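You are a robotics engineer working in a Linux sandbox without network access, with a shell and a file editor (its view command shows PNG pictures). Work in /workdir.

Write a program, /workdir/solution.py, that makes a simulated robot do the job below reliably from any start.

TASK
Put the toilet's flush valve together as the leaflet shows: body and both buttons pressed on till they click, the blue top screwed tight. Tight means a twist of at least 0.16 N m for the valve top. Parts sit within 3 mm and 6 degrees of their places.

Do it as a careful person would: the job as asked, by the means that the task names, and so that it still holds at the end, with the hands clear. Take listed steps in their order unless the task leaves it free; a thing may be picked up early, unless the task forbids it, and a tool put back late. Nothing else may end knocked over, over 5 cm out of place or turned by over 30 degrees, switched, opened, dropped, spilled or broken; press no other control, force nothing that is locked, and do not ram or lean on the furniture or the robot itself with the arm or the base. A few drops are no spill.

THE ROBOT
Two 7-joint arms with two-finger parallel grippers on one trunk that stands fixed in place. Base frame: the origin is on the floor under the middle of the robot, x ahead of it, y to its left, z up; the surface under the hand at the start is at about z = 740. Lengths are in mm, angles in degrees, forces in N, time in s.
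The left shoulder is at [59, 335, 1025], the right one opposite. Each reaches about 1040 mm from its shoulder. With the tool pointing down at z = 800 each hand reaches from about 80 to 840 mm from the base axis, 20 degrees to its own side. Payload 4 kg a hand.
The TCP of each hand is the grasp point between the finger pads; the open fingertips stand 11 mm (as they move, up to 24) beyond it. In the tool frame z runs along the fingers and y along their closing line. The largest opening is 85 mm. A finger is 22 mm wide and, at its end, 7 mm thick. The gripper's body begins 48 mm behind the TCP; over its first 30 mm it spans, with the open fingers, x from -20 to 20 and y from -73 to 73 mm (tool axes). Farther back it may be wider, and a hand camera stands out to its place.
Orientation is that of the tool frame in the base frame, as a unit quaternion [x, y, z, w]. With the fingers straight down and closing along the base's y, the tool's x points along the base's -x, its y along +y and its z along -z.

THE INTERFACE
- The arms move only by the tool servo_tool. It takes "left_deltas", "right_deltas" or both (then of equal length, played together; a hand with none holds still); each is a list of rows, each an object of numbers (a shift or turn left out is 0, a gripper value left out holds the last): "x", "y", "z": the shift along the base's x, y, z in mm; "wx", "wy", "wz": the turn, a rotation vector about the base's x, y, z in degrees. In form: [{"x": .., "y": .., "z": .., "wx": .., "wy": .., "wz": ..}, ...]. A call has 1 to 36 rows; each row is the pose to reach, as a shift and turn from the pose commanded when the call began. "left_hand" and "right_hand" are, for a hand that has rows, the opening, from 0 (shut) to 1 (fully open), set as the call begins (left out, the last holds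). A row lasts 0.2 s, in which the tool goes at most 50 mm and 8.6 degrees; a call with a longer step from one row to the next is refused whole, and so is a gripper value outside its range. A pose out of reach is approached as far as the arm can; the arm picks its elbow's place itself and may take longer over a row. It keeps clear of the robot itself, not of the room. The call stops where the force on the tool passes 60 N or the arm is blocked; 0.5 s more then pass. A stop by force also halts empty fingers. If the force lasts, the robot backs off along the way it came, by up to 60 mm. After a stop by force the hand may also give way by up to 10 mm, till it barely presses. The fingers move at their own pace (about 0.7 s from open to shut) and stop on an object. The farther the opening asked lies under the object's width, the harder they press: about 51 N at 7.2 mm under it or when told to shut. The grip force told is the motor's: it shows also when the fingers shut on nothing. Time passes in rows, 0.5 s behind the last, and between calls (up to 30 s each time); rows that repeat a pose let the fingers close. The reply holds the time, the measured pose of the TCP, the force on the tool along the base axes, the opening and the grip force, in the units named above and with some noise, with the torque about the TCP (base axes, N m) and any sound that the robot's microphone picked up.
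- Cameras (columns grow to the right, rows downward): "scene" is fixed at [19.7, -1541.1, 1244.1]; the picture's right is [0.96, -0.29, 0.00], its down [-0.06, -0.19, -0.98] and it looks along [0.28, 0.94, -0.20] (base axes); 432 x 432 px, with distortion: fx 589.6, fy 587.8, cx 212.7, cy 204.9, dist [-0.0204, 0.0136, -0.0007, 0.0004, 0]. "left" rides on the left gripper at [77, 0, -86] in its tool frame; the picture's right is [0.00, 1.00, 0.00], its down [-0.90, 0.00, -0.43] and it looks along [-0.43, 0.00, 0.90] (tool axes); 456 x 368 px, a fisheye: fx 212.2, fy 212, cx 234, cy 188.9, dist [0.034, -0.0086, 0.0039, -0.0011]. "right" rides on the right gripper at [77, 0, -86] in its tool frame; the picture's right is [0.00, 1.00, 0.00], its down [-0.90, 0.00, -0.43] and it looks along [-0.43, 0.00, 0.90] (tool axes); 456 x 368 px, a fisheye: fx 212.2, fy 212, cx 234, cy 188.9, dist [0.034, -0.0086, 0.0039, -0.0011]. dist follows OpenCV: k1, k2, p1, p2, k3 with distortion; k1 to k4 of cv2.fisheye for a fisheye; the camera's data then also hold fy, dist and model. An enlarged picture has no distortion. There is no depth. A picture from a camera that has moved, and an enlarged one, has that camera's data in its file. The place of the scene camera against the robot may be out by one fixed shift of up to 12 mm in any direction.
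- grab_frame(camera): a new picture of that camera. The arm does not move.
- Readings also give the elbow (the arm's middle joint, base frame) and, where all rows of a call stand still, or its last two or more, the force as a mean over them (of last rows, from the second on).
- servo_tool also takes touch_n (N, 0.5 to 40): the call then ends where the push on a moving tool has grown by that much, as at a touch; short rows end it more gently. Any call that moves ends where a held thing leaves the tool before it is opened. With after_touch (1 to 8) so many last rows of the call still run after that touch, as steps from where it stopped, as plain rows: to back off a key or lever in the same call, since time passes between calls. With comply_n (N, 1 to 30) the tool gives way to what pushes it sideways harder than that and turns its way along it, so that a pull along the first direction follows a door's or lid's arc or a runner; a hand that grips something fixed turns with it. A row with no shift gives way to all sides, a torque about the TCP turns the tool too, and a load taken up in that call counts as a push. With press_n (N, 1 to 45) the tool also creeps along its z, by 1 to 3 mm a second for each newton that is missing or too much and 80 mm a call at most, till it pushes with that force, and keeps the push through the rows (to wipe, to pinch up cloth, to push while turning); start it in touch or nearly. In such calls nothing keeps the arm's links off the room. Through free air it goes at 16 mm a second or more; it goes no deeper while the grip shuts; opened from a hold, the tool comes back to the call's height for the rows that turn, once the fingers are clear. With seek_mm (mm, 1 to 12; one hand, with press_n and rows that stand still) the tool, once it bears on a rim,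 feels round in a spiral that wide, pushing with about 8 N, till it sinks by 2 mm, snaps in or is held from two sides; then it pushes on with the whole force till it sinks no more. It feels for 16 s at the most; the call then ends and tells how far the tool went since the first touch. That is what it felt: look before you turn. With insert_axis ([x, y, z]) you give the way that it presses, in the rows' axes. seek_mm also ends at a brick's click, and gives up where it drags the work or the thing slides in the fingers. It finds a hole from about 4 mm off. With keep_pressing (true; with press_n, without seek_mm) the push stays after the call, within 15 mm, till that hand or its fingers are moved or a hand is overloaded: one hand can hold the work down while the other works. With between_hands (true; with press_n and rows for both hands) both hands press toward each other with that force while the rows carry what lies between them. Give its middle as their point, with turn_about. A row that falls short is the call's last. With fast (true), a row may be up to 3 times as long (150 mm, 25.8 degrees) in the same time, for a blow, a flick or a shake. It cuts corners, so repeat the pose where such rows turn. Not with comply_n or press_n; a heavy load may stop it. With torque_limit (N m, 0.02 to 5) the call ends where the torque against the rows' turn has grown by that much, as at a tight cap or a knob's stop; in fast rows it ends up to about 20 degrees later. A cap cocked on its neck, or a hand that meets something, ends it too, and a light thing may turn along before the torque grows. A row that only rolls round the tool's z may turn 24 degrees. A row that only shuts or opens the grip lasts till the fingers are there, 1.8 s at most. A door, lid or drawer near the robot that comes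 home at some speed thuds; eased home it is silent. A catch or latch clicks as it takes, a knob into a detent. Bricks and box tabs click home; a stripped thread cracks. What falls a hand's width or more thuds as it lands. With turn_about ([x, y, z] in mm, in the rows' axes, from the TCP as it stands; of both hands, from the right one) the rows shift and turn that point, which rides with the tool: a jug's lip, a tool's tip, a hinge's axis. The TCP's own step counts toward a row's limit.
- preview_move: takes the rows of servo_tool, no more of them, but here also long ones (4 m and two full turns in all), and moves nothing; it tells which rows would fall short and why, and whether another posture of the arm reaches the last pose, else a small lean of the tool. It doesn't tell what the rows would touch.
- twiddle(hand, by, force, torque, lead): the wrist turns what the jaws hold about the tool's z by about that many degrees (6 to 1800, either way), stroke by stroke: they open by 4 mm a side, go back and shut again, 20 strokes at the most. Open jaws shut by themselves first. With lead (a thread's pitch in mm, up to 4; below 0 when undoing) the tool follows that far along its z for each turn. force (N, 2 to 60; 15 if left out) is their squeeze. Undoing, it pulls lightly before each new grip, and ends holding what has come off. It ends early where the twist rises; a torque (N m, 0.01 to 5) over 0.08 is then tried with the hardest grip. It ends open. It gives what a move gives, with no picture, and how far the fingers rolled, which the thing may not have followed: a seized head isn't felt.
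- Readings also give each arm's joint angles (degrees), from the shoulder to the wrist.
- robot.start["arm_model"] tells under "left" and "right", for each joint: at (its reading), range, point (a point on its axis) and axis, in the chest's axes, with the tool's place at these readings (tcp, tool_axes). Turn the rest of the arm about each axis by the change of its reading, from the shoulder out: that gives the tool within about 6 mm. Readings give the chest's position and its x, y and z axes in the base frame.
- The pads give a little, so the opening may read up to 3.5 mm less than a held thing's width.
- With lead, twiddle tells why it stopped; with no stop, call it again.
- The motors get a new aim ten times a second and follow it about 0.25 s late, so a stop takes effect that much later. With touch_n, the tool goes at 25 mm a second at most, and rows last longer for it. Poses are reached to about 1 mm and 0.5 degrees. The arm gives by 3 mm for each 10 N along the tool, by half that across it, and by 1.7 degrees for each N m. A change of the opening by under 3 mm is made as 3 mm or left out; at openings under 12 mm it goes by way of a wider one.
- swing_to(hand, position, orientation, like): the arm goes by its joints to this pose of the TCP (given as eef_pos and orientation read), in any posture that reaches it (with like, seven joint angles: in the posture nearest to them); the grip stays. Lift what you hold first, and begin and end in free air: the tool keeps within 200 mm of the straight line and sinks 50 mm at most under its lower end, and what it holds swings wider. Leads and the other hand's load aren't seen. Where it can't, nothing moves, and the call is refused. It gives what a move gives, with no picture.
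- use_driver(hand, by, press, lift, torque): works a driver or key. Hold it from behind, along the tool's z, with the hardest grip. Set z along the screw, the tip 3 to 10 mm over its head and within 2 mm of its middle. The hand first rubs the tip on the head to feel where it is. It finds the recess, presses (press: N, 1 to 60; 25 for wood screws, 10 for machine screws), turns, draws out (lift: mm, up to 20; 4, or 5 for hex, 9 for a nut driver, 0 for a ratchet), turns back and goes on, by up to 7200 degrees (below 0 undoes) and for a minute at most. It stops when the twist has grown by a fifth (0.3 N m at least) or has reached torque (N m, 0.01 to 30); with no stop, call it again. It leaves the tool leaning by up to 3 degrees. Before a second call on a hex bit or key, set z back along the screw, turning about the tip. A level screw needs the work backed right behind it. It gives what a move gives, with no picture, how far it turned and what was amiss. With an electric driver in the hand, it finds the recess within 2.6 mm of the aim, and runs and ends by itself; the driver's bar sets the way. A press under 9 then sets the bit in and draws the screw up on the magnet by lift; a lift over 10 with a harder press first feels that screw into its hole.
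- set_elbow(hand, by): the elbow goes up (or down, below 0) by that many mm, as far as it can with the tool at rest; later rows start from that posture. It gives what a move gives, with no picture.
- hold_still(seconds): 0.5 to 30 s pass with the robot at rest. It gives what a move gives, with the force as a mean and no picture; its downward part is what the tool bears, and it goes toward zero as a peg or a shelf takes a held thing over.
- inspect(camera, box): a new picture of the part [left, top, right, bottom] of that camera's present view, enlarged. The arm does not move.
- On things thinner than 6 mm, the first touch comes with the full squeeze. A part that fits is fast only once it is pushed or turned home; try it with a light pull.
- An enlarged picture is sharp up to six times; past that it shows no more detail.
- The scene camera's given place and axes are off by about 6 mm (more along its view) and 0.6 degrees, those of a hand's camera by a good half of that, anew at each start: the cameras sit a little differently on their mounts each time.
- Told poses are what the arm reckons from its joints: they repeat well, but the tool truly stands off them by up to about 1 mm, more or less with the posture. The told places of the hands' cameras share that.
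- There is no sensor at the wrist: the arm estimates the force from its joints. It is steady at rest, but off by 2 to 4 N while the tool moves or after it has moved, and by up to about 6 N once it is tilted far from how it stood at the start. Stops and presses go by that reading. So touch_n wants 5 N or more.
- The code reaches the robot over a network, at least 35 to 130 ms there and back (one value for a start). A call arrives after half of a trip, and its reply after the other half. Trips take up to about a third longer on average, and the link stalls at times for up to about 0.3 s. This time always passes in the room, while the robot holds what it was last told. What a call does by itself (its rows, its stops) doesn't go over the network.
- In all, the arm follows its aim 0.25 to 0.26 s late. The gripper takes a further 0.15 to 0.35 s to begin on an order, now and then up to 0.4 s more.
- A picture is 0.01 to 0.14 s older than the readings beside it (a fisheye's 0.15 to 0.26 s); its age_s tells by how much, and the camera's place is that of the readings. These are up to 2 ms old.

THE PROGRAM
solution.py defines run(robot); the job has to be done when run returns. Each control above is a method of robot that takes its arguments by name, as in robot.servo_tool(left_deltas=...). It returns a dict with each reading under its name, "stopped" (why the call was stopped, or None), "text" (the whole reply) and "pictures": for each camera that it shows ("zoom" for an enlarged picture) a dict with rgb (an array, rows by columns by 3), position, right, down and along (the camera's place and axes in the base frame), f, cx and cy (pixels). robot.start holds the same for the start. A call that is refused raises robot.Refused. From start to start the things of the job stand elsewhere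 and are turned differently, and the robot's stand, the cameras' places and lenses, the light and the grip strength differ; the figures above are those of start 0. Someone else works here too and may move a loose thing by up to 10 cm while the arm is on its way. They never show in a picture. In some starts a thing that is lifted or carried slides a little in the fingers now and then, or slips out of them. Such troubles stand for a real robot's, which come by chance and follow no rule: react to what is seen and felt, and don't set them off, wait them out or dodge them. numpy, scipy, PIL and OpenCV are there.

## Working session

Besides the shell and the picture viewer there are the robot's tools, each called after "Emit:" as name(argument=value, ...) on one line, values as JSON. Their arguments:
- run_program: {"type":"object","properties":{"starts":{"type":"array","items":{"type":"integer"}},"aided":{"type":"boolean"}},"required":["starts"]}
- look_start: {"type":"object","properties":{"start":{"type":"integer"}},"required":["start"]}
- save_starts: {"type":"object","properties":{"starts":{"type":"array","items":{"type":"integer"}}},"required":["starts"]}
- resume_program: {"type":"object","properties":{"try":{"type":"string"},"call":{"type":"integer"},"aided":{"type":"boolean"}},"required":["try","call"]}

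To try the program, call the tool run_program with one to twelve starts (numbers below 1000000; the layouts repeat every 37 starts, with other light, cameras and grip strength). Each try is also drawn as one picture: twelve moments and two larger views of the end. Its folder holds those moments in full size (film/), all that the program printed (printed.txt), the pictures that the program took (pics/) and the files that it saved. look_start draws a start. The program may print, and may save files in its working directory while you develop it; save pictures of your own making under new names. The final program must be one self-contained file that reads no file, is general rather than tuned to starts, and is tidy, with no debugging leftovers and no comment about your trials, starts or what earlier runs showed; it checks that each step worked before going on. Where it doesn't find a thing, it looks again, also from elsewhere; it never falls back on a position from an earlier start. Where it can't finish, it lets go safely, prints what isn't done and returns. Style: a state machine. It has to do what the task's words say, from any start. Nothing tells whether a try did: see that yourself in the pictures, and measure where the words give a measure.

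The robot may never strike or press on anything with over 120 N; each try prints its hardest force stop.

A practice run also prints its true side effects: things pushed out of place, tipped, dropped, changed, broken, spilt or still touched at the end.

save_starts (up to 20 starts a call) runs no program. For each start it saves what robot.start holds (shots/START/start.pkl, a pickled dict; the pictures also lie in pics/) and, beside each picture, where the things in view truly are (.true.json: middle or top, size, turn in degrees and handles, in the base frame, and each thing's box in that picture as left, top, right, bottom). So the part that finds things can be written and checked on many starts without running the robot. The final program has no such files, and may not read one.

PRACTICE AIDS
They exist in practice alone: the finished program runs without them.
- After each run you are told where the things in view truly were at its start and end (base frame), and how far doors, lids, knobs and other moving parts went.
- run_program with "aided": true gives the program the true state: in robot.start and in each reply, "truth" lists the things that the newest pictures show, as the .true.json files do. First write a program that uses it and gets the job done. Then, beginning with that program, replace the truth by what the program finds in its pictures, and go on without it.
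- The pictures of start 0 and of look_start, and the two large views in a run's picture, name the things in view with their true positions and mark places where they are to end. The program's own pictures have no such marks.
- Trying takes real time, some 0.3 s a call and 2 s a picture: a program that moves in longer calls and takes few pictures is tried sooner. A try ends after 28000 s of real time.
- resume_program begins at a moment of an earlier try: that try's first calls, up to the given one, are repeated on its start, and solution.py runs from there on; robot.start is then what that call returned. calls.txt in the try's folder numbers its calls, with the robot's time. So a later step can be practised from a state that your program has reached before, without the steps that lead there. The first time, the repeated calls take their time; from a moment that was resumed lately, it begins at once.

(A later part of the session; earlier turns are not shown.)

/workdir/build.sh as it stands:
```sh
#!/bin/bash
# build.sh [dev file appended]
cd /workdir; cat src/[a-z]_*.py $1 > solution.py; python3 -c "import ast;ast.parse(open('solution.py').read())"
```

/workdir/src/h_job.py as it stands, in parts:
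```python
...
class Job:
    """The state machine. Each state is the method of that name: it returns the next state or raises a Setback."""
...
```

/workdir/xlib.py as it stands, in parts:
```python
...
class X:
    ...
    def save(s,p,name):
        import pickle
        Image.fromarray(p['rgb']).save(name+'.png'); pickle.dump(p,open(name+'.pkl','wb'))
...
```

Emit:
run_program(starts=[20,21,22,23,24,25,26,27,28,29,30,31], aided=false)

```text
start 20: the program ran to its end; ended at 469 s after 288 calls; force stops 0; side effects: none; picture: runs/027_start20/film.png
truly, at the start (base frame, mm): valve outlet middle [447.0, 100.0, 784.0], turned -59.0 degrees; outlet washer middle [408.0, 195.0, 759.0], turned -90.0 degrees; lift tube middle [299.0, 4.0, 782.0], turned -173.0 degrees; ring float middle [438.0, 290.0, 765.0], turned -90.0 degrees; valve body middle [561.0, -111.0, 777.0], turned 41.0 degrees; valve top middle [383.0, -184.0, 762.0], turned 116.0 degrees; large flush button middle [350.0, 86.0, 756.0], turned 174.0 degrees; small flush button middle [457.0, 2.0, 756.0], turned -141.0 degrees; flush valve leaflet middle [774.0, -6.0, 873.0], turned -93.0 degrees; flush valve board middle [478.0, 75.0, 752.0], turned -90.0 degrees
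truly, at the end (base frame, mm): valve outlet middle [448.0, 100.0, 784.0], turned -60.0 degrees; outlet washer middle [448.0, 101.0, 781.0], turned -86.0 degrees; lift tube middle [447.0, 101.0, 826.0], turned 166.0 degrees; ring float middle [447.0, 102.0, 805.0], turned -82.0 degrees; valve body middle [448.0, 100.0, 818.0], turned -75.0 degrees; valve top middle [448.0, 100.0, 875.0], turned 115.0 degrees; large flush button middle [453.0, 90.0, 888.0], turned -167.0 degrees; small flush button middle [441.0, 115.0, 888.0], turned -148.0 degrees
float, picking up: it is not where it was
The valve is assembled.

start 21: the program ran to its end; ended at 527 s after 295 calls; force stops 0; side effects: none; picture: runs/027_start21/film.png
truly, at the start (base frame, mm): valve outlet middle [464.0, 55.0, 784.0], turned -21.0 degrees; outlet washer middle [375.0, 183.0, 759.0], turned -89.0 degrees; lift tube middle [652.0, 193.0, 754.0], turned -113.0 degrees; ring float middle [403.0, 278.0, 765.0], turned -89.0 degrees; valve body middle [402.0, -167.0, 777.0], turned -48.0 degrees; valve top middle [334.0, 81.0, 762.0], turned 44.0 degrees; large flush button middle [333.0, -42.0, 756.0], turned 145.0 degrees; small flush button middle [525.0, -187.0, 756.0], turned -20.0 degrees; flush valve leaflet middle [771.0, -108.0, 873.0], turned -85.0 degrees; flush valve board middle [448.0, 64.0, 752.0], turned -89.0 degrees
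truly, at the end (base frame, mm): valve outlet middle [463.0, 57.0, 784.0], turned -22.0 degrees; outlet washer middle [463.0, 58.0, 781.0], turned -94.0 degrees; lift tube middle [464.0, 57.0, 826.0], turned -139.0 degrees; ring float middle [464.0, 58.0, 805.0], turned -91.0 degrees; valve body middle [463.0, 57.0, 818.0], turned 113.0 degrees; valve top middle [463.0, 57.0, 875.0], turned 41.0 degrees; large flush button middle [454.0, 50.0, 888.0], turned 134.0 degrees; small flush button middle [475.0, 68.0, 888.0], turned -37.0 degrees
truly, parts that move: brown carton right top flap turns from 90 (shut) to 0 (open) degrees: -0 at the start, -0 to -0 on the way, -0 at the end; brown carton back top flap turns from 90 (shut) to 0 (open) degrees: 0 at the start, 0 to 0 on the way, 0 at the end; brown carton front top flap turns from 90 (shut) to 0 (open) degrees: 0 at the start, 0 to 0 on the way, 0 at the end
The valve is assembled.

start 22: the program ran to its end; ended at 448 s after 278 calls; force stops 0; side effects: none; picture: runs/027_start22/film.png
truly, at the start (base frame, mm): valve outlet middle [410.0, 4.0, 784.0], turned -147.0 degrees; outlet washer middle [340.0, 131.0, 759.0], turned -90.0 degrees; lift tube middle [517.0, -19.0, 790.0], turned 135.0 degrees; ring float middle [370.0, 226.0, 765.0], turned -90.0 degrees; valve body middle [406.0, -124.0, 777.0], turned 35.0 degrees; valve top middle [335.0, -245.0, 762.0], turned -21.0 degrees; large flush button middle [295.0, -96.0, 756.0], turned 25.0 degrees; small flush button middle [493.0, -118.0, 756.0], turned -55.0 degrees; flush valve board middle [409.0, 10.0, 752.0], turned -90.0 degrees; flush valve leaflet middle [733.0, -168.0, 873.0], turned -95.0 degrees
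truly, at the end (base frame, mm): valve outlet middle [413.0, 2.0, 784.0], turned -145.0 degrees; outlet washer middle [413.0, 2.0, 781.0], turned -93.0 degrees; lift tube middle [413.0, 2.0, 826.0], turned 132.0 degrees; ring float middle [413.0, 3.0, 805.0], turned -88.0 degrees; valve body middle [413.0, 2.0, 818.0], turned -55.0 degrees; valve top middle [413.0, 2.0, 875.0], turned -13.0 degrees; large flush button middle [401.0, 5.0, 888.0], turned 70.0 degrees; small flush button middle [429.0, -1.0, 888.0], turned -48.0 degrees
truly, parts that move: brown carton right top flap turns from 90 (shut) to 0 (open) degrees: -0 at the start, -0 to -0 on the way, -0 at the end; brown carton back top flap turns from 90 (shut) to 0 (open) degrees: 0 at the start, 0 to 0 on the way, 0 at the end; brown carton front top flap turns from 90 (shut) to 0 (open) degrees: 0 at the start, 0 to 0 on the way, 0 at the end
The valve is assembled.

start 23: the program ran to its end; ended at 473 s after 280 calls; force stops 0; side effects: none; picture: runs/027_start23/film.png
truly, at the start (base frame, mm): valve outlet middle [473.0, 116.0, 784.0], turned -25.0 degrees; outlet washer middle [385.0, 215.0, 759.0], turned -90.0 degrees; lift tube middle [597.0, -24.0, 790.0], turned 148.0 degrees; ring float middle [415.0, 310.0, 765.0], turned -90.0 degrees; valve body middle [313.0, -89.0, 777.0], turned -125.0 degrees; valve top middle [523.0, -156.0, 762.0], turned -115.0 degrees; large flush button middle [381.0, 166.0, 756.0], turned 178.0 degrees; small flush button middle [418.0, 24.0, 756.0], turned 82.0 degrees; flush valve leaflet middle [784.0, -76.0, 873.0], turned -97.0 degrees; flush valve board middle [455.0, 95.0, 752.0], turned -90.0 degrees; filter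 housing middle [508.0, 168.0, 629.0], turned 0.0 degrees
truly, at the end (base frame, mm): valve outlet middle [474.0, 113.0, 784.0], turned -30.0 degrees; outlet washer middle [473.0, 113.0, 781.0], turned -99.0 degrees; lift tube middle [474.0, 113.0, 826.0], turned 148.0 degrees; ring float middle [474.0, 113.0, 805.0], turned -101.0 degrees; valve body middle [474.0, 113.0, 818.0], turned -98.0 degrees; valve top middle [474.0, 113.0, 875.0], turned -118.0 degrees; large flush button middle [479.0, 124.0, 888.0], turned 110.0 degrees; small flush button middle [466.0, 99.0, 888.0], turned 85.0 degrees
truly, parts that move: brown carton right bottom flap turns from 90 (shut) to 0 (open) degrees: -0 at the start, -0 to -0 on the way, -0 at the end; brown carton back bottom flap turns from 90 (shut) to 0 (open) degrees: 0 at the start, 0 to 0 on the way, 0 at the end; brown carton back top flap turns from 90 (shut) to 0 (open) degrees: 0 at the start, 0 to 0 on the way, 0 at the end; brown carton back wall turns from 90 (shut) to 0 (open) degrees: 178 at the start, 178 to 178 on the way, 178 at the end
large button, picking up: it is not where it was
The valve is assembled.

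start 24: the program ran to its end; ended at 507 s after 290 calls; force stops 0; side effects: none; picture: runs/027_start24/film.png
truly, at the start (base frame, mm): valve outlet middle [448.0, 81.0, 784.0], turned -47.0 degrees; outlet washer middle [369.0, 175.0, 759.0], turned -89.0 degrees; lift tube middle [636.0, -53.0, 754.0], turned 95.0 degrees; ring float middle [396.0, 271.0, 765.0], turned -89.0 degrees; valve body middle [562.0, 195.0, 777.0], turned -79.0 degrees; valve top middle [339.0, 49.0, 762.0], turned -27.0 degrees; large flush button middle [455.0, -164.0, 756.0], turned -31.0 degrees; small flush button middle [301.0, 125.0, 757.0], turned 179.0 degrees; flush valve leaflet middle [779.0, -118.0, 873.0], turned -93.0 degrees; flush valve board middle [441.0, 57.0, 752.0], turned -89.0 degrees
truly, at the end (base frame, mm): valve outlet middle [448.0, 83.0, 784.0], turned -48.0 degrees; outlet washer middle [448.0, 83.0, 781.0], turned -93.0 degrees; lift tube middle [448.0, 83.0, 826.0], turned 173.0 degrees; ring float middle [448.0, 83.0, 805.0], turned -91.0 degrees; valve body middle [448.0, 83.0, 818.0], turned 101.0 degrees; valve top middle [448.0, 83.0, 875.0], turned -35.0 degrees; large flush button middle [438.0, 90.0, 888.0], turned -26.0 degrees; small flush button middle [461.0, 74.0, 888.0], turned 175.0 degrees
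truly, parts that move: brown carton right bottom flap turns from 90 (shut) to 0 (open) degrees: -0 at the start, -0 to -0 on the way, -0 at the end; brown carton back top flap turns from 90 (shut) to 0 (open) degrees: 0 at the start, 0 to 0 on the way, 0 at the end; brown carton back wall turns from 90 (shut) to 0 (open) degrees: 178 at the start, 178 to 178 on the way, 178 at the end; brown carton back bottom flap turns from 90 (shut) to 0 (open) degrees: 0 at the start, 0 to 0 on the way, 0 at the end
The valve is assembled.

start 25: the program ran to its end; ended at 475 s after 281 calls; force stops 0; side effects: none; picture: runs/027_start25/film.png
truly, at the start (base frame, mm): valve outlet middle [542.0, 16.0, 784.0], turned 110.0 degrees; outlet washer middle [446.0, 75.0, 759.0], turned -93.0 degrees; lift tube middle [630.0, 37.0, 790.0], turned 104.0 degrees; ring float middle [480.0, 169.0, 765.0], turned -93.0 degrees; valve body middle [427.0, -120.0, 777.0], turned -65.0 degrees; valve top middle [444.0, -226.0, 762.0], turned 110.0 degrees; large flush button middle [633.0, -170.0, 756.0], turned 75.0 degrees; small flush button middle [373.0, -215.0, 756.0], turned -37.0 degrees; flush valve board middle [510.0, -48.0, 752.0], turned -93.0 degrees; flush valve leaflet middle [798.0, -108.0, 873.0], turned -95.0 degrees
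truly, at the end (base frame, mm): valve outlet middle [545.0, 13.0, 784.0], turned 108.0 degrees; outlet washer middle [546.0, 13.0, 781.0], turned -91.0 degrees; lift tube middle [545.0, 13.0, 826.0], turned 104.0 degrees; ring float middle [544.0, 13.0, 805.0], turned -92.0 degrees; valve body middle [545.0, 13.0, 818.0], turned 153.0 degrees; valve top middle [545.0, 13.0, 875.0], turned 114.0 degrees; large flush button middle [550.0, 2.0, 888.0], turned 79.0 degrees; small flush button middle [539.0, 28.0, 888.0], turned -42.0 degrees
The valve is assembled.

start 26: the program ran to its end; ended at 444 s after 260 calls; force stops 0; side effects: none; picture: runs/027_start26/film.png
truly, at the start (base frame, mm): valve outlet middle [530.0, -140.0, 784.0], turned -88.0 degrees; outlet washer middle [431.0, -24.0, 759.0], turned -88.0 degrees; lift tube middle [604.0, -37.0, 790.0], turned -42.0 degrees; ring float middle [457.0, 72.0, 765.0], turned -88.0 degrees; valve body middle [416.0, -179.0, 777.0], turned 6.0 degrees; valve top middle [518.0, -237.0, 762.0], turned -90.0 degrees; large flush button middle [656.0, -101.0, 754.0], turned -105.0 degrees; small flush button middle [604.0, -133.0, 756.0], turned -109.0 degrees; flush valve board middle [505.0, -141.0, 752.0], turned -88.0 degrees; flush valve leaflet middle [803.0, -195.0, 873.0], turned -88.0 degrees
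truly, at the end (base frame, mm): valve outlet middle [535.0, -142.0, 784.0], turned -89.0 degrees; outlet washer middle [535.0, -142.0, 781.0], turned -83.0 degrees; lift tube middle [534.0, -141.0, 826.0], turned -38.0 degrees; ring float middle [534.0, -141.0, 805.0], turned -84.0 degrees; valve body middle [535.0, -142.0, 818.0], turned -102.0 degrees; valve top middle [535.0, -142.0, 875.0], turned -95.0 degrees; large flush button middle [536.0, -130.0, 888.0], turned -138.0 degrees; small flush button middle [533.0, -158.0, 888.0], turned -111.0 degrees
truly, parts that move: brown carton right top flap turns from 90 (shut) to 0 (open) degrees: -0 at the start, -0 to -0 on the way, -0 at the end; brown carton back top flap turns from 90 (shut) to 0 (open) degrees: 0 at the start, 0 to 0 on the way, 0 at the end
The valve is assembled.

start 27: the program ran to its end; ended at 486 s after 288 calls; force stops 0; side effects: none; picture: runs/027_start27/film.png
truly, at the start (base frame, mm): valve outlet middle [477.0, 25.0, 784.0], turned 91.0 degrees; outlet washer middle [395.0, 93.0, 759.0], turned -91.0 degrees; lift tube middle [602.0, -156.0, 790.0], turned 105.0 degrees; ring float middle [426.0, 187.0, 765.0], turned -91.0 degrees; valve body middle [455.0, -101.0, 777.0], turned -121.0 degrees; valve top middle [331.0, -220.0, 762.0], turned 110.0 degrees; large flush button middle [348.0, -109.0, 756.0], turned 46.0 degrees; small flush button middle [510.0, -300.0, 756.0], turned -59.0 degrees; flush valve board middle [464.0, -28.0, 752.0], turned -91.0 degrees; flush valve leaflet middle [772.0, -154.0, 873.0], turned -97.0 degrees
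truly, at the end (base frame, mm): valve outlet middle [476.0, 24.0, 784.0], turned 88.0 degrees; outlet washer middle [476.0, 24.0, 781.0], turned -97.0 degrees; lift tube middle [476.0, 24.0, 826.0], turned 100.0 degrees; ring float middle [476.0, 23.0, 805.0], turned -106.0 degrees; valve body middle [476.0, 24.0, 818.0], turned -82.0 degrees; valve top middle [476.0, 24.0, 875.0], turned 100.0 degrees; large flush button middle [478.0, 12.0, 888.0], turned 42.0 degrees; small flush button middle [473.0, 40.0, 888.0], turned -49.0 degrees
truly, parts that move: brown carton back bottom flap turns from 90 (shut) to 0 (open) degrees: 0 at the start, 0 to 0 on the way, 0 at the end
The valve is assembled.

start 28: the program ran to its end; ended at 447 s after 265 calls; force stops 0; side effects: none; picture: runs/027_start28/film.png
truly, at the start (base frame, mm): valve outlet middle [479.0, -164.0, 784.0], turned -67.0 degrees; outlet washer middle [391.0, 7.0, 759.0], turned -87.0 degrees; lift tube middle [578.0, -84.0, 790.0], turned 115.0 degrees; ring float middle [417.0, 103.0, 765.0], turned -87.0 degrees; valve body middle [554.0, -323.0, 777.0], turned 12.0 degrees; valve top middle [467.0, -332.0, 762.0], turned -87.0 degrees; large flush button middle [530.0, 7.0, 756.0], turned -166.0 degrees; small flush button middle [584.0, -138.0, 756.0], turned -91.0 degrees; flush valve board middle [467.0, -110.0, 752.0], turned -87.0 degrees; flush valve leaflet middle [769.0, -277.0, 873.0], turned -86.0 degrees
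truly, at the end (base frame, mm): valve outlet middle [475.0, -163.0, 784.0], turned -68.0 degrees; outlet washer middle [476.0, -164.0, 781.0], turned -83.0 degrees; lift tube middle [476.0, -164.0, 826.0], turned 119.0 degrees; ring float middle [476.0, -164.0, 805.0], turned -94.0 degrees; valve body middle [475.0, -163.0, 818.0], turned -71.0 degrees; valve top middle [475.0, -163.0, 875.0], turned -91.0 degrees; large flush button middle [476.0, -151.0, 888.0], turned -158.0 degrees; small flush button middle [475.0, -179.0, 888.0], turned -92.0 degrees; flush valve leaflet middle [769.0, -277.0, 873.0], turned -86.0 degrees
The valve is assembled.

start 29: the program ran to its end; ended at 545 s after 472 calls; force stops 0; side effects: fv body on the floor; picture: runs/027_start29/film.png
truly, at the start (base frame, mm): valve outlet middle [435.0, -27.0, 784.0], turned 61.0 degrees; outlet washer middle [349.0, 83.0, 759.0], turned -89.0 degrees; lift tube middle [514.0, -166.0, 790.0], turned -56.0 degrees; ring float middle [378.0, 178.0, 765.0], turned -89.0 degrees; valve body middle [368.0, -308.0, 777.0], turned -8.0 degrees; valve top middle [498.0, -281.0, 762.0], turned 7.0 degrees; large flush button middle [283.0, -248.0, 756.0], turned 114.0 degrees; small flush button middle [407.0, -241.0, 756.0], turned -67.0 degrees; flush valve board middle [420.0, -37.0, 752.0], turned -89.0 degrees; flush valve leaflet middle [699.0, -182.0, 873.0], turned -87.0 degrees
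truly, at the end (base frame, mm): valve outlet middle [435.0, -27.0, 784.0], turned 61.0 degrees; outlet washer middle [436.0, -28.0, 781.0], turned -83.0 degrees; lift tube middle [435.0, -27.0, 826.0], turned -61.0 degrees; ring float middle [435.0, -27.0, 805.0], turned -86.0 degrees; valve body middle [109.0, -1124.0, 29.0], turned -74.0 degrees; valve top middle [498.0, -281.0, 762.0], turned 7.0 degrees; large flush button middle [283.0, -248.0, 756.0], turned 114.0 degrees; small flush button middle [407.0, -241.0, 756.0], turned -67.0 degrees; flush valve leaflet middle [699.0, -182.0, 873.0], turned -87.0 degrees
body, picking up: it is not where it was
body, searching: it is nowhere to be seen
body, searching: it is nowhere to be seen
body, searching: it is nowhere to be seen
body, searching: it is nowhere to be seen
Not done: body, top, small button, large button.

start 30: the program ran to its end; ended at 449 s after 277 calls; force stops 0; side effects: none; picture: runs/027_start30/film.png
truly, at the start (base frame, mm): valve outlet middle [418.0, 0.0, 784.0], turned -4.0 degrees; outlet washer middle [390.0, 92.0, 759.0], turned -93.0 degrees; lift tube middle [590.0, -136.0, 790.0], turned -95.0 degrees; ring float middle [424.0, 185.0, 765.0], turned -93.0 degrees; valve body middle [464.0, -151.0, 777.0], turned -88.0 degrees; valve top middle [357.0, -242.0, 762.0], turned -139.0 degrees; large flush button middle [545.0, -266.0, 756.0], turned -27.0 degrees; small flush button middle [411.0, -70.0, 756.0], turned 97.0 degrees; flush valve board middle [455.0, -31.0, 752.0], turned -93.0 degrees; flush valve leaflet middle [780.0, -124.0, 873.0], turned -78.0 degrees
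truly, at the end (base frame, mm): valve outlet middle [422.0, -1.0, 784.0], turned -4.0 degrees; outlet washer middle [423.0, -2.0, 781.0], turned -98.0 degrees; lift tube middle [422.0, -2.0, 826.0], turned -91.0 degrees; ring float middle [421.0, -1.0, 805.0], turned -81.0 degrees; valve body middle [422.0, -1.0, 818.0], turned 137.0 degrees; valve top middle [422.0, -1.0, 875.0], turned -140.0 degrees; large flush button middle [431.0, 6.0, 888.0], turned -12.0 degrees; small flush button middle [410.0, -12.0, 888.0], turned 148.0 degrees
truly, parts that move: brown carton right top flap turns from 90 (shut) to 0 (open) degrees: -0 at the start, -0 to -0 on the way, -0 at the end; brown carton back top flap turns from 90 (shut) to 0 (open) degrees: 0 at the start, 0 to 0 on the way, 0 at the end
The valve is assembled.

start 31: the program ran to its end; ended at 451 s after 275 calls; force stops 0; side effects: none; picture: runs/027_start31/film.png
truly, at the start (base frame, mm): valve outlet middle [465.0, 36.0, 784.0], turned 107.0 degrees; outlet washer middle [370.0, 209.0, 759.0], turned -88.0 degrees; lift tube middle [585.0, -33.0, 790.0], turned -128.0 degrees; ring float middle [396.0, 305.0, 765.0], turned -88.0 degrees; valve body middle [559.0, 162.0, 777.0], turned 86.0 degrees; valve top middle [435.0, -179.0, 762.0], turned -104.0 degrees; large flush button middle [322.0, -147.0, 756.0], turned -11.0 degrees; small flush button middle [317.0, -36.0, 756.0], turned -10.0 degrees; flush valve leaflet middle [775.0, -46.0, 873.0], turned -105.0 degrees; flush valve board middle [445.0, 92.0, 752.0], turned -88.0 degrees; filter housing middle [508.0, 168.0, 629.0], turned 0.0 degrees; filter housing middle [408.0, 168.0, 629.0], turned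 0.0 degrees; core tube middle [490.0, -40.0, 602.0], turned 0.0 degrees; filter housing middle [408.0, 65.0, 629.0], turned 0.0 degrees
truly, at the end (base frame, mm): valve outlet middle [468.0, 38.0, 784.0], turned 105.0 degrees; outlet washer middle [468.0, 38.0, 781.0], turned -83.0 degrees; lift tube middle [468.0, 38.0, 826.0], turned -126.0 degrees; ring float middle [468.0, 38.0, 805.0], turned -97.0 degrees; valve body middle [468.0, 38.0, 818.0], turned -141.0 degrees; valve top middle [468.0, 38.0, 875.0], turned -110.0 degrees; large flush button middle [472.0, 49.0, 888.0], turned -7.0 degrees; small flush button middle [462.0, 23.0, 888.0], turned 60.0 degrees
The valve is assembled.
```

```bash
cd /workdir; ls runs/027_start29/film; ls runs/027_start29/pics | grep png | tr '\n' ' ' | cut -c1-900; echo; sed -n 1,150p runs/027_start29/calls.txt | awk '{printf "%s:%s:%s ", $1,$2,substr($4,1,4)}'
```

```text
00_0s.png
01_25s.png
02_50s.png
03_81s.png
04_108s.png
05_136s.png
06_177s.png
07_220s.png
08_275s.png
09_359s.png
10_444s.png
11_545s.png
000_left.png 000_right.png 000_scene.png 001_left.png 002_right.png 012_zoom.png 013_left.png 014_zoom.png 015_zoom.png 016_zoom.png 017_zoom.png 018_zoom.png 020_zoom.png 021_zoom.png 022_zoom.png 024_zoom.png 025_zoom.png 026_zoom.png 028_zoom.png 029_zoom.png 030_zoom.png 032_zoom.png 033_zoom.png 034_zoom.png 035_zoom.png 036_zoom.png 037_zoom.png 039_zoom.png 047_zoom.png 048_right.png 049_zoom.png 050_zoom.png 051_zoom.png 053_zoom.png 054_zoom.png 056_zoom.png 057_zoom.png 058_zoom.png 060_zoom.png 061_zoom.png 066_zoom.png 074_zoom.png 077_zoom.png 084_zoom.png 085_zoom.png 089_zoom.png 092_zoom.png 093_zoom.png 098_zoom.png 106_zoom.png 109_zoom.png 116_zoom.png 117_zoom.png 122_zoom.png 130_zoom.png 132_zoom.png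 139_zoom.png 140_zoom.png 145_zoom.png 150_zoom.png 153_zoom.png 156_zoom.png 160_zoom.png 161_zoom.png 162_zoom.png 163_zoom.png 166_zoom.png 170_zoom.png 173_zoom.png

1:0.1:grab 2:0.1:grab 3:4.3:prev 4:8.9:serv 5:8.9:prev 6:12.5:serv 7:12.5:prev 8:14.9:serv 9:16.2:serv 10:16.3:insp 11:16.5:grab 12:16.7:insp 13:16.9:insp 14:17.9:insp 15:18.9:insp 16:19.9:insp 17:21.1:insp 18:22.5:insp 19:25.1:insp 20:26.7:insp 21:28.5:insp 22:30.9:insp 23:33.3:insp 24:35.3:insp 25:37.8:insp 26:38.7:insp 27:39.6:insp 28:40.4:insp 29:41.4:insp 30:42.2:insp 31:43.2:insp 32:44.0:insp 33:44.8:prev 34:47.3:serv 35:49.7:swin 36:49.8:prev 37:51.9:serv 38:53.3:serv 39:53.3:insp 40:53.6:grab 41:54.0:insp 42:54.3:insp 43:56.0:insp 44:58.7:insp 45:61.2:insp 46:63.4:insp 47:65.5:insp 48:67.6:insp 49:69.7:insp 50:71.2:insp 51:74.2:serv 52:74.2:prev 53:77.2:serv 54:77.3:insp 55:79.1:serv 56:81.1:serv 57:82.4:serv 58:83.4:serv 59:83.5:prev 60:85.9:serv 61:85.9:insp 62:87.4:serv 63:87.4:insp 64:88.9:serv 65:93.6:serv 66:94.8:serv 67:95.7:serv 68:96.9:serv 69:96.9:insp 70:97.3:insp 71:97.6:prev 72:100.3:serv 73:100.3:insp 74:101.4:prev 75:103.8:serv 76:103.8:insp 77:104.0:insp 78:108.1:serv 79:108.2:prev 80:109.7:serv 81:109.8:insp 82:111.8:serv 83:115.3:serv 84:117.2:serv 85:118.1:serv 86:118.3:prev 87:120.0:serv 88:120.1:insp 89:121.5:serv 90:121.6:insp 91:122.9:serv 92:127.5:serv 93:128.6:serv 94:129.6:serv 95:130.7:serv 96:130.8:insp 97:131.1:insp 98:133.3:serv 99:133.3:prev 100:135.7:serv 101:135.7:insp 102:137.3:serv 103:140.2:serv 104:142.0:serv 105:143.1:serv 106:143.2:prev 107:145.2:serv 108:145.2:insp 109:146.7:serv 110:146.7:insp 111:148.1:serv 112:155.7:serv 113:156.8:serv 114:157.8:serv 115:159.1:serv 116:159.2:insp 117:159.5:insp 118:162.7:serv 119:162.7:prev 120:166.5:serv 121:166.5:insp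 122:168.6:hold 123:169.7:hold 124:169.7:prev 125:171.8:serv 126:171.8:insp 127:172.0:prev 128:173.3:serv 129:173.4:insp 130:173.6:prev 131:174.9:serv 132:175.0:insp 133:175.2:prev 134:176.5:serv 135:176.6:insp 136:176.7:insp 137:179.0:insp 138:181.4:insp 139:182.7:prev 140:184.8:serv 141:184.9:insp 142:185.0:prev 143:186.4:serv 144:186.4:insp 145:186.6:prev 146:188.0:serv 147:188.0:insp 148:188.2:insp 149:190.4:insp 150:192.4:insp 
```

View /workdir/runs/027_start29/film.png

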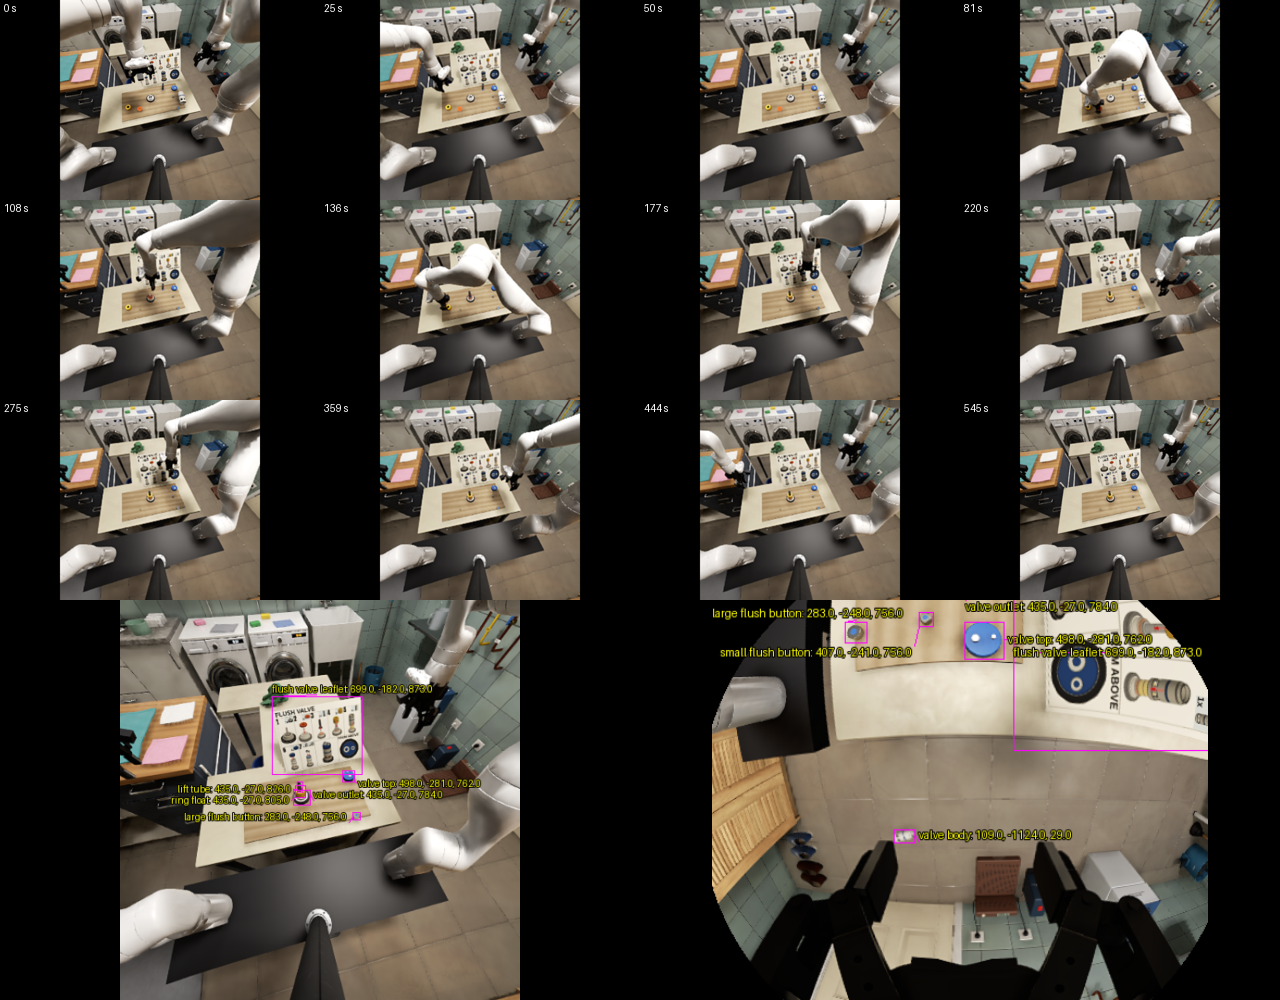

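```bash
cd /workdir && python3 - <<'E'
from PIL import Image,ImageDraw
import glob
fs=sorted(glob.glob('runs/027_start29/film/*.png'))[:7]
ims=[Image.open(f).convert('RGB') for f in fs]; print(ims[0].size)
W,H=ims[0].size
M=Image.new('RGB',(4*400,2*400))
for i,(f,im) in enumerate(zip(fs,ims)):
    c=im.crop((int(.42*W),int(.33*H),int(.78*W),int(.69*H))).resize((400,400),Image.LANCZOS); ImageDraw.Draw(c).text((4,4),f.split('/')[-1],fill='yellow'); M.paste(c,(i%4*400,i//4*400))
M.save('m.png')
E
sed -n '/^121 /p' runs/027_start29/calls.txt; ls runs/027_start29/pics | grep png | awk -F_ '$1>=116 && $1<=180' | tr '\n' ' '
```

```text
(640, 400)
121 166.5 s inspect
116_zoom.png 117_zoom.png 122_zoom.png 130_zoom.png 132_zoom.png 139_zoom.png 140_zoom.png 145_zoom.png 150_zoom.png 153_zoom.png 156_zoom.png 160_zoom.png 161_zoom.png 162_zoom.png 163_zoom.png 166_zoom.png 170_zoom.png 173_zoom.png 174_zoom.png 175_zoom.png 176_zoom.png 177_zoom.png 
```

View /workdir/m.png

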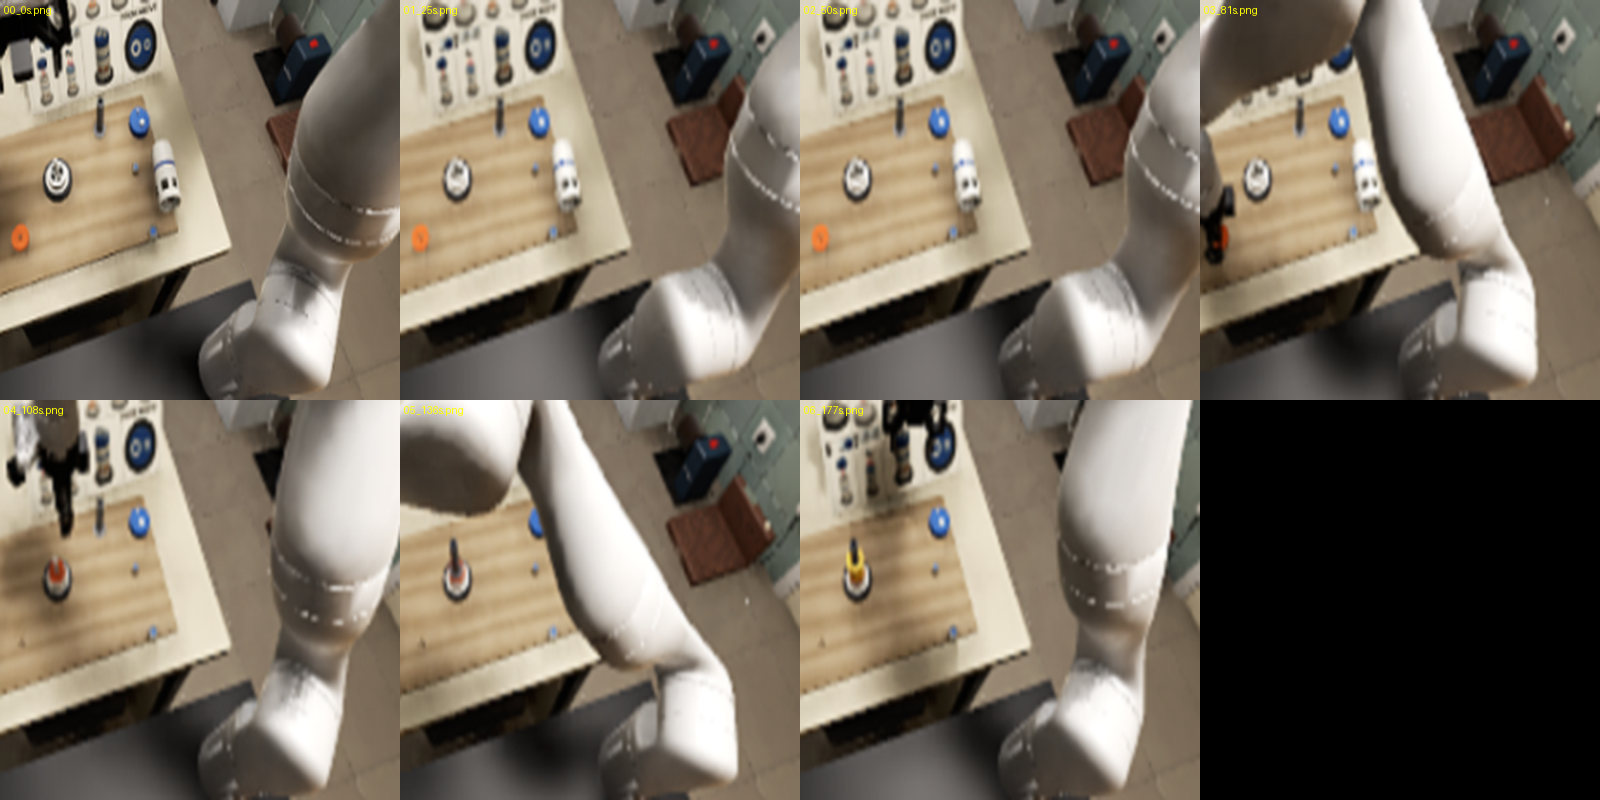

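```bash
cd /workdir && cp solution.py bak/solution_027.py && cat > solution.py <<'E'
def run(robot):
    for i in range(14):
        r = robot.hold_still(seconds=10)
        heard = [l for l in r["text"].splitlines() if l.startswith("heard")]
        t = {x["name"]: x for x in robot.grab_frame(camera="right").get("truth") or []}
        b = t.get("valve body")
        print(round(r["time_s"]), b and (b["centre"], b["yaw"]), *heard)
E
```

```text
(no output)
```

Emit:
run_program(starts=[29,66], aided=true)

```text
start 29: the program ran to its end; ended at 148 s after 28 calls; force stops 0; side effects: none; picture: runs/028_start29/film.png
truly, at the start (base frame, mm): valve outlet middle [435.0, -27.0, 784.0], turned 61.0 degrees; outlet washer middle [349.0, 83.0, 759.0], turned -89.0 degrees; lift tube middle [514.0, -166.0, 790.0], turned -56.0 degrees; ring float middle [378.0, 178.0, 765.0], turned -89.0 degrees; valve body middle [368.0, -308.0, 777.0], turned -8.0 degrees; valve top middle [498.0, -281.0, 762.0], turned 7.0 degrees; large flush button middle [283.0, -248.0, 756.0], turned 114.0 degrees; small flush button middle [407.0, -241.0, 756.0], turned -67.0 degrees; flush valve board middle [420.0, -37.0, 752.0], turned -89.0 degrees; flush valve leaflet middle [699.0, -182.0, 873.0], turned -87.0 degrees
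truly, at the end (base frame, mm): valve outlet middle [435.0, -27.0, 784.0], turned 61.0 degrees; outlet washer middle [349.0, 83.0, 759.0], turned -89.0 degrees; lift tube middle [514.0, -166.0, 790.0], turned -56.0 degrees; ring float middle [378.0, 178.0, 765.0], turned -89.0 degrees; valve body middle [368.0, -308.0, 777.0], turned -8.0 degrees; valve top middle [498.0, -281.0, 762.0], turned 7.0 degrees; large flush button middle [283.0, -248.0, 756.0], turned 114.0 degrees; small flush button middle [407.0, -241.0, 756.0], turned -67.0 degrees; flush valve board middle [420.0, -37.0, 752.0], turned -89.0 degrees; flush valve leaflet middle [699.0, -182.0, 873.0], turned -87.0 degrees
10 ([368.0, -308.0, 777.0], -8.0)
21 ([368.0, -308.0, 777.0], -8.0)
32 ([368.0, -308.0, 777.0], -8.0)
42 ([368.0, -308.0, 777.0], -8.0)
53 ([368.0, -308.0, 777.0], -8.0)
64 ([368.0, -308.0, 777.0], -8.0)
74 ([368.0, -308.0, 777.0], -8.0)
85 ([368.0, -308.0, 777.0], -8.0)
95 ([368.0, -308.0, 777.0], -8.0)
106 ([368.0, -308.0, 777.0], -8.0)
117 ([368.0, -308.0, 777.0], -8.0)
127 ([368.0, -308.0, 777.0], -8.0)
138 ([368.0, -308.0, 777.0], -8.0)
148 ([368.0, -308.0, 777.0], -8.0)

start 66: the program ran to its end; ended at 151 s after 28 calls; force stops 0; side effects: none; picture: runs/028_start66/film.png
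truly, at the start (base frame, mm): valve outlet middle [435.0, -27.0, 784.0], turned 61.0 degrees; outlet washer middle [349.0, 83.0, 759.0], turned -89.0 degrees; lift tube middle [514.0, -166.0, 790.0], turned -56.0 degrees; ring float middle [378.0, 178.0, 765.0], turned -89.0 degrees; valve body middle [368.0, -308.0, 777.0], turned -8.0 degrees; valve top middle [498.0, -281.0, 762.0], turned 7.0 degrees; large flush button middle [283.0, -248.0, 756.0], turned 114.0 degrees; small flush button middle [407.0, -241.0, 756.0], turned -67.0 degrees; flush valve leaflet middle [699.0, -182.0, 873.0], turned -87.0 degrees; flush valve board middle [420.0, -37.0, 752.0], turned -89.0 degrees
truly, at the end (base frame, mm): valve outlet middle [435.0, -27.0, 784.0], turned 61.0 degrees; outlet washer middle [349.0, 83.0, 759.0], turned -89.0 degrees; lift tube middle [514.0, -166.0, 790.0], turned -56.0 degrees; ring float middle [378.0, 178.0, 765.0], turned -89.0 degrees; valve body middle [368.0, -308.0, 777.0], turned -8.0 degrees; valve top middle [498.0, -281.0, 762.0], turned 7.0 degrees; large flush button middle [283.0, -248.0, 756.0], turned 114.0 degrees; small flush button middle [407.0, -241.0, 756.0], turned -67.0 degrees; flush valve leaflet middle [699.0, -182.0, 873.0], turned -87.0 degrees; flush valve board middle [420.0, -37.0, 752.0], turned -89.0 degrees
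11 ([368.0, -308.0, 777.0], -8.0)
21 ([368.0, -308.0, 777.0], -8.0)
32 ([368.0, -308.0, 777.0], -8.0)
43 ([368.0, -308.0, 777.0], -8.0)
54 ([368.0, -308.0, 777.0], -8.0)
64 ([368.0, -308.0, 777.0], -8.0)
75 ([368.0, -308.0, 777.0], -8.0)
86 ([368.0, -308.0, 777.0], -8.0)
97 ([368.0, -308.0, 777.0], -8.0)
107 ([368.0, -308.0, 777.0], -8.0)
118 ([368.0, -308.0, 777.0], -8.0)
129 ([368.0, -308.0, 777.0], -8.0)
140 ([368.0, -308.0, 777.0], -8.0)
150 ([368.0, -308.0, 777.0], -8.0)
```

```bash
cd /workdir && ./build.sh && cmp solution.py bak/solution_027.py && echo restored
```

```text
restored
```

```bash
cd /workdir && cat > dev_watch.py <<'E'


def run(robot):
    class Done(Exception): pass
    last=[None]
    class Proxy:
        start=robot.start; Refused=robot.Refused
        def __getattr__(s,name):
            def call(**k):
                r=getattr(robot,name)(**k)
                if name in ('servo_tool','swing_to') and r['time_s']>72:
                    t={x['name']:x for x in robot.grab_frame(camera='scene').get('truth') or []}
                    b=t.get('valve body')
                    print(round(r['time_s'],1),np.round(r['right_eef_pos']).tolist(),'F',np.round(r['right_wrist_force']).tolist(),'op',r['right_opening'],'elb',np.round(r['right_elbow']).tolist(),'stop' if r['stopped'] else '',b and (b['centre'],b['yaw']),*[l for l in r['text'].splitlines() if l.startswith('heard')])
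                    if r['time_s']>118: raise Done
                return r
            return call
    try: Job(Proxy()).run()
    except Done: pass
E
./build.sh dev_watch.py
```

```text
(no output)
```

Emit:
run_program(starts=[29,66], aided=true)

```text
start 29: the program ran to its end; ended at 120 s after 117 calls; force stops 0; side effects: fv body on the floor; picture: runs/029_start29/film.png
truly, at the start (base frame, mm): valve outlet middle [435.0, -27.0, 784.0], turned 61.0 degrees; outlet washer middle [349.0, 83.0, 759.0], turned -89.0 degrees; lift tube middle [514.0, -166.0, 790.0], turned -56.0 degrees; ring float middle [378.0, 178.0, 765.0], turned -89.0 degrees; valve body middle [368.0, -308.0, 777.0], turned -8.0 degrees; valve top middle [498.0, -281.0, 762.0], turned 7.0 degrees; large flush button middle [283.0, -248.0, 756.0], turned 114.0 degrees; small flush button middle [407.0, -241.0, 756.0], turned -67.0 degrees; flush valve board middle [420.0, -37.0, 752.0], turned -89.0 degrees; flush valve leaflet middle [699.0, -182.0, 873.0], turned -87.0 degrees
truly, at the end (base frame, mm): valve outlet middle [435.0, -27.0, 784.0], turned 61.0 degrees; outlet washer middle [435.0, -27.0, 781.0], turned -88.0 degrees; lift tube middle [435.0, -27.0, 826.0], turned -50.0 degrees; ring float middle [378.0, 178.0, 765.0], turned -89.0 degrees; valve top middle [498.0, -281.0, 762.0], turned 7.0 degrees; large flush button middle [283.0, -248.0, 756.0], turned 114.0 degrees; small flush button middle [407.0, -241.0, 756.0], turned -67.0 degrees; flush valve board middle [420.0, -37.0, 752.0], turned -89.0 degrees
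lb [213.0, -206.0, 1396.0]  ([368.0, -308.0, 777.0], -95.0)
79.1 [436.0, -27.0, 856.0] F [1.0, -1.0, -0.0] op 42.9 elb [253.0, -184.0, 1369.0]  ([368.0, -308.0, 777.0], -95.0)
80.6 [436.0, -27.0, 856.0] F [1.0, -1.0, -0.0] op 42.9 elb [253.0, -184.0, 1369.0]  ([368.0, -308.0, 777.0], -95.0)
85.4 [435.0, -27.0, 801.0] F [0.0, -1.0, 0.0] op 42.9 elb [278.0, -165.0, 1345.0] stop ([368.0, -309.0, 777.0], -97.0)
86.6 [435.0, -27.0, 801.0] F [0.0, -1.0, -0.0] op 56.0 elb [278.0, -165.0, 1345.0]  ([356.0, -504.0, 641.0], -81.0)
87.6 [436.0, -26.0, 809.0] F [0.0, -1.0, -1.0] op 56.0 elb [275.0, -168.0, 1349.0]  ([61.0, -906.0, 37.0], 132.0) heard: thud, thud
88.8 [435.0, -27.0, 872.0] F [0.0, 0.0, -0.0] op 56.0 elb [248.0, -191.0, 1375.0]  ([36.0, -921.0, 29.0], 130.0)
91.5 [435.0, -27.0, 872.0] F [0.0, 0.0, -1.0] op 38.1 elb [248.0, -191.0, 1374.0]  ([36.0, -921.0, 29.0], 130.0)
93.7 [515.0, -167.0, 883.0] F [1.0, -1.0, -1.0] op 38.1 elb [278.0, -260.0, 1378.0]  ([36.0, -921.0, 29.0], 130.0)
95.7 [515.0, -166.0, 868.0] F [0.0, -1.0, 0.0] op 38.1 elb [283.0, -253.0, 1373.0]  ([36.0, -921.0, 29.0], 130.0)
99.3 [515.0, -166.0, 824.0] F [0.0, -2.0, 0.0] op 38.1 elb [306.0, -246.0, 1355.0]  ([36.0, -921.0, 29.0], 130.0)
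101.4 [514.0, -166.0, 823.0] F [1.0, -2.0, -1.0] op 19.5 elb [306.0, -248.0, 1356.0]  ([36.0, -921.0, 29.0], 130.0)
102.4 [515.0, -166.0, 848.0] F [1.0, -2.0, -1.0] op 19.5 elb [293.0, -251.0, 1366.0]  ([36.0, -921.0, 29.0], 130.0)
104.3 [371.0, -26.0, 910.0] F [1.0, -2.0, -1.0] op 19.5 elb [199.0, -215.0, 1405.0]  ([36.0, -921.0, 29.0], 130.0)
105.9 [436.0, -28.0, 910.0] F [-2.0, -0.0, -2.0] op 19.5 elb [234.0, -203.0, 1386.0]  ([36.0, -921.0, 29.0], 130.0)
107.3 [436.0, -28.0, 910.0] F [-2.0, -0.0, -2.0] op 19.5 elb [234.0, -203.0, 1386.0]  ([36.0, -921.0, 29.0], 130.0)
111.9 [436.0, -27.0, 859.0] F [1.0, -1.0, -0.0] op 19.5 elb [255.0, -188.0, 1370.0] stop ([36.0, -921.0, 29.0], 130.0)
112.9 [436.0, -27.0, 859.0] F [1.0, -0.0, -1.0] op 31.7 elb [255.0, -188.0, 1370.0]  ([36.0, -921.0, 29.0], 130.0)
113.9 [436.0, -27.0, 867.0] F [1.0, -0.0, -2.0] op 31.7 elb [251.0, -191.0, 1373.0]  ([36.0, -921.0, 29.0], 130.0)
115.1 [436.0, -27.0, 920.0] F [1.0, -2.0, -1.0] op 31.7 elb [232.0, -207.0, 1389.0]  ([36.0, -921.0, 29.0], 130.0)
117.7 [436.0, -27.0, 920.0] F [1.0, -2.0, -1.0] op 62.4 elb [232.0, -207.0, 1389.0]  ([36.0, -921.0, 29.0], 130.0)
120.2 [378.0, 178.0, 833.0] F [1.0, -1.0, -2.0] op 62.4 elb [245.0, -64.0, 1293.0]  ([36.0, -921.0, 29.0], 130.0)

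start 66: the program ran to its end; ended at 122 s after 106 calls; force stops 0; side effects: fv body on the floor; picture: runs/029_start66/film.png
truly, at the start (base frame, mm): valve outlet middle [435.0, -27.0, 784.0], turned 61.0 degrees; outlet washer middle [349.0, 83.0, 759.0], turned -89.0 degrees; lift tube middle [514.0, -166.0, 790.0], turned -56.0 degrees; ring float middle [378.0, 178.0, 765.0], turned -89.0 degrees; valve body middle [368.0, -308.0, 777.0], turned -8.0 degrees; valve top middle [498.0, -281.0, 762.0], turned 7.0 degrees; large flush button middle [283.0, -248.0, 756.0], turned 114.0 degrees; small flush button middle [407.0, -241.0, 756.0], turned -67.0 degrees; flush valve leaflet middle [699.0, -182.0, 873.0], turned -87.0 degrees; flush valve board middle [420.0, -37.0, 752.0], turned -89.0 degrees
truly, at the end (base frame, mm): valve outlet middle [437.0, -29.0, 784.0], turned 61.0 degrees; outlet washer middle [436.0, -29.0, 781.0], turned -97.0 degrees; lift tube middle [514.0, -166.0, 790.0], turned -56.0 degrees; ring float middle [378.0, 178.0, 765.0], turned -89.0 degrees; valve body middle [-48.0, -819.0, 29.0], turned -21.0 degrees; valve top middle [498.0, -281.0, 762.0], turned 7.0 degrees; large flush button middle [283.0, -248.0, 756.0], turned 114.0 degrees; small flush button middle [407.0, -241.0, 756.0], turned -67.0 degrees; flush valve leaflet middle [699.0, -182.0, 873.0], turned -87.0 degrees
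73.9 [373.0, -59.0, 857.0] F [1.0, -1.0, -1.0] op 42.3 elb [212.0, -200.0, 1395.0]  ([44.0, -856.0, 29.0], 159.0) heard: thud, thud
75.7 [436.0, -26.0, 857.0] F [2.0, 0.0, -1.0] op 42.3 elb [247.0, -175.0, 1368.0]  ([-38.0, -823.0, 29.0], -21.0)
77.4 [436.0, -25.0, 859.0] F [-0.0, -1.0, -1.0] op 42.3 elb [250.0, -182.0, 1370.0]  ([-48.0, -819.0, 29.0], -21.0)
79.8 [436.0, -26.0, 841.0] F [-0.0, 0.0, -1.0] op 42.3 elb [258.0, -176.0, 1363.0] stop ([-48.0, -819.0, 29.0], -21.0)
84.8 [436.0, -29.0, 835.0] F [-0.0, -0.0, -2.0] op 43.5 elb [260.0, -177.0, 1362.0] stop ([-48.0, -819.0, 29.0], -21.0)
86.0 [436.0, -29.0, 835.0] F [0.0, -1.0, -1.0] op 43.5 elb [260.0, -178.0, 1362.0] stop ([-48.0, -819.0, 29.0], -21.0)
87.2 [437.0, -29.0, 858.0] F [0.0, -0.0, -1.0] op 43.5 elb [251.0, -185.0, 1370.0]  ([-48.0, -819.0, 29.0], -21.0)
washer, inserting: it did not come to rest at its place
91.1 [372.0, -58.0, 859.0] F [1.0, -2.0, -0.0] op 43.5 elb [213.0, -207.0, 1397.0]  ([-48.0, -819.0, 29.0], -21.0)
92.8 [437.0, -28.0, 858.0] F [-1.0, -0.0, -1.0] op 43.5 elb [253.0, -186.0, 1370.0]  ([-48.0, -819.0, 29.0], -21.0)
95.2 [436.0, -39.0, 855.0] F [-0.0, -0.0, -2.0] op 43.5 elb [302.0, -341.0, 1369.0]  ([-48.0, -819.0, 29.0], -21.0)
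97.7 [436.0, -38.0, 836.0] F [-0.0, 1.0, -1.0] op 43.5 elb [320.0, -343.0, 1356.0] stop ([-48.0, -819.0, 29.0], -21.0)
101.8 [436.0, -38.0, 801.0] F [1.0, -1.0, -1.0] op 43.5 elb [350.0, -350.0, 1329.0] stop ([-48.0, -819.0, 29.0], -21.0)
103.2 [436.0, -39.0, 801.0] F [1.0, 0.0, -0.0] op 43.5 elb [351.0, -350.0, 1329.0] stop ([-48.0, -819.0, 29.0], -21.0)
104.6 [436.0, -39.0, 801.0] F [1.0, 0.0, -1.0] op 55.5 elb [351.0, -350.0, 1329.0]  ([-48.0, -819.0, 29.0], -21.0)
105.7 [436.0, -39.0, 809.0] F [0.0, 0.0, -2.0] op 55.5 elb [344.0, -350.0, 1335.0]  ([-48.0, -819.0, 29.0], -21.0)
107.1 [436.0, -69.0, 859.0] F [-0.0, -0.0, -2.0] op 55.5 elb [295.0, -367.0, 1372.0]  ([-48.0, -819.0, 29.0], -21.0)
109.8 [435.0, -69.0, 859.0] F [-0.0, -0.0, -1.0] op 37.5 elb [296.0, -367.0, 1371.0]  ([-48.0, -819.0, 29.0], -21.0)
113.5 [230.0, 232.0, 847.0] F [-0.0, -0.0, 0.0] op 37.5 elb [139.0, -34.0, 1313.0]  ([-48.0, -819.0, 29.0], -21.0)
tube, picking up: it is not where it was
121.8 [460.0, -426.0, 1058.0] F [-1.0, 1.0, -0.0] op 37.5 elb [171.0, -321.0, 1431.0]  ([-48.0, -819.0, 29.0], -21.0)
```

```bash
cd /workdir && ./build.sh && cmp solution.py bak/solution_027.py && echo restored
```

```text
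restored
```

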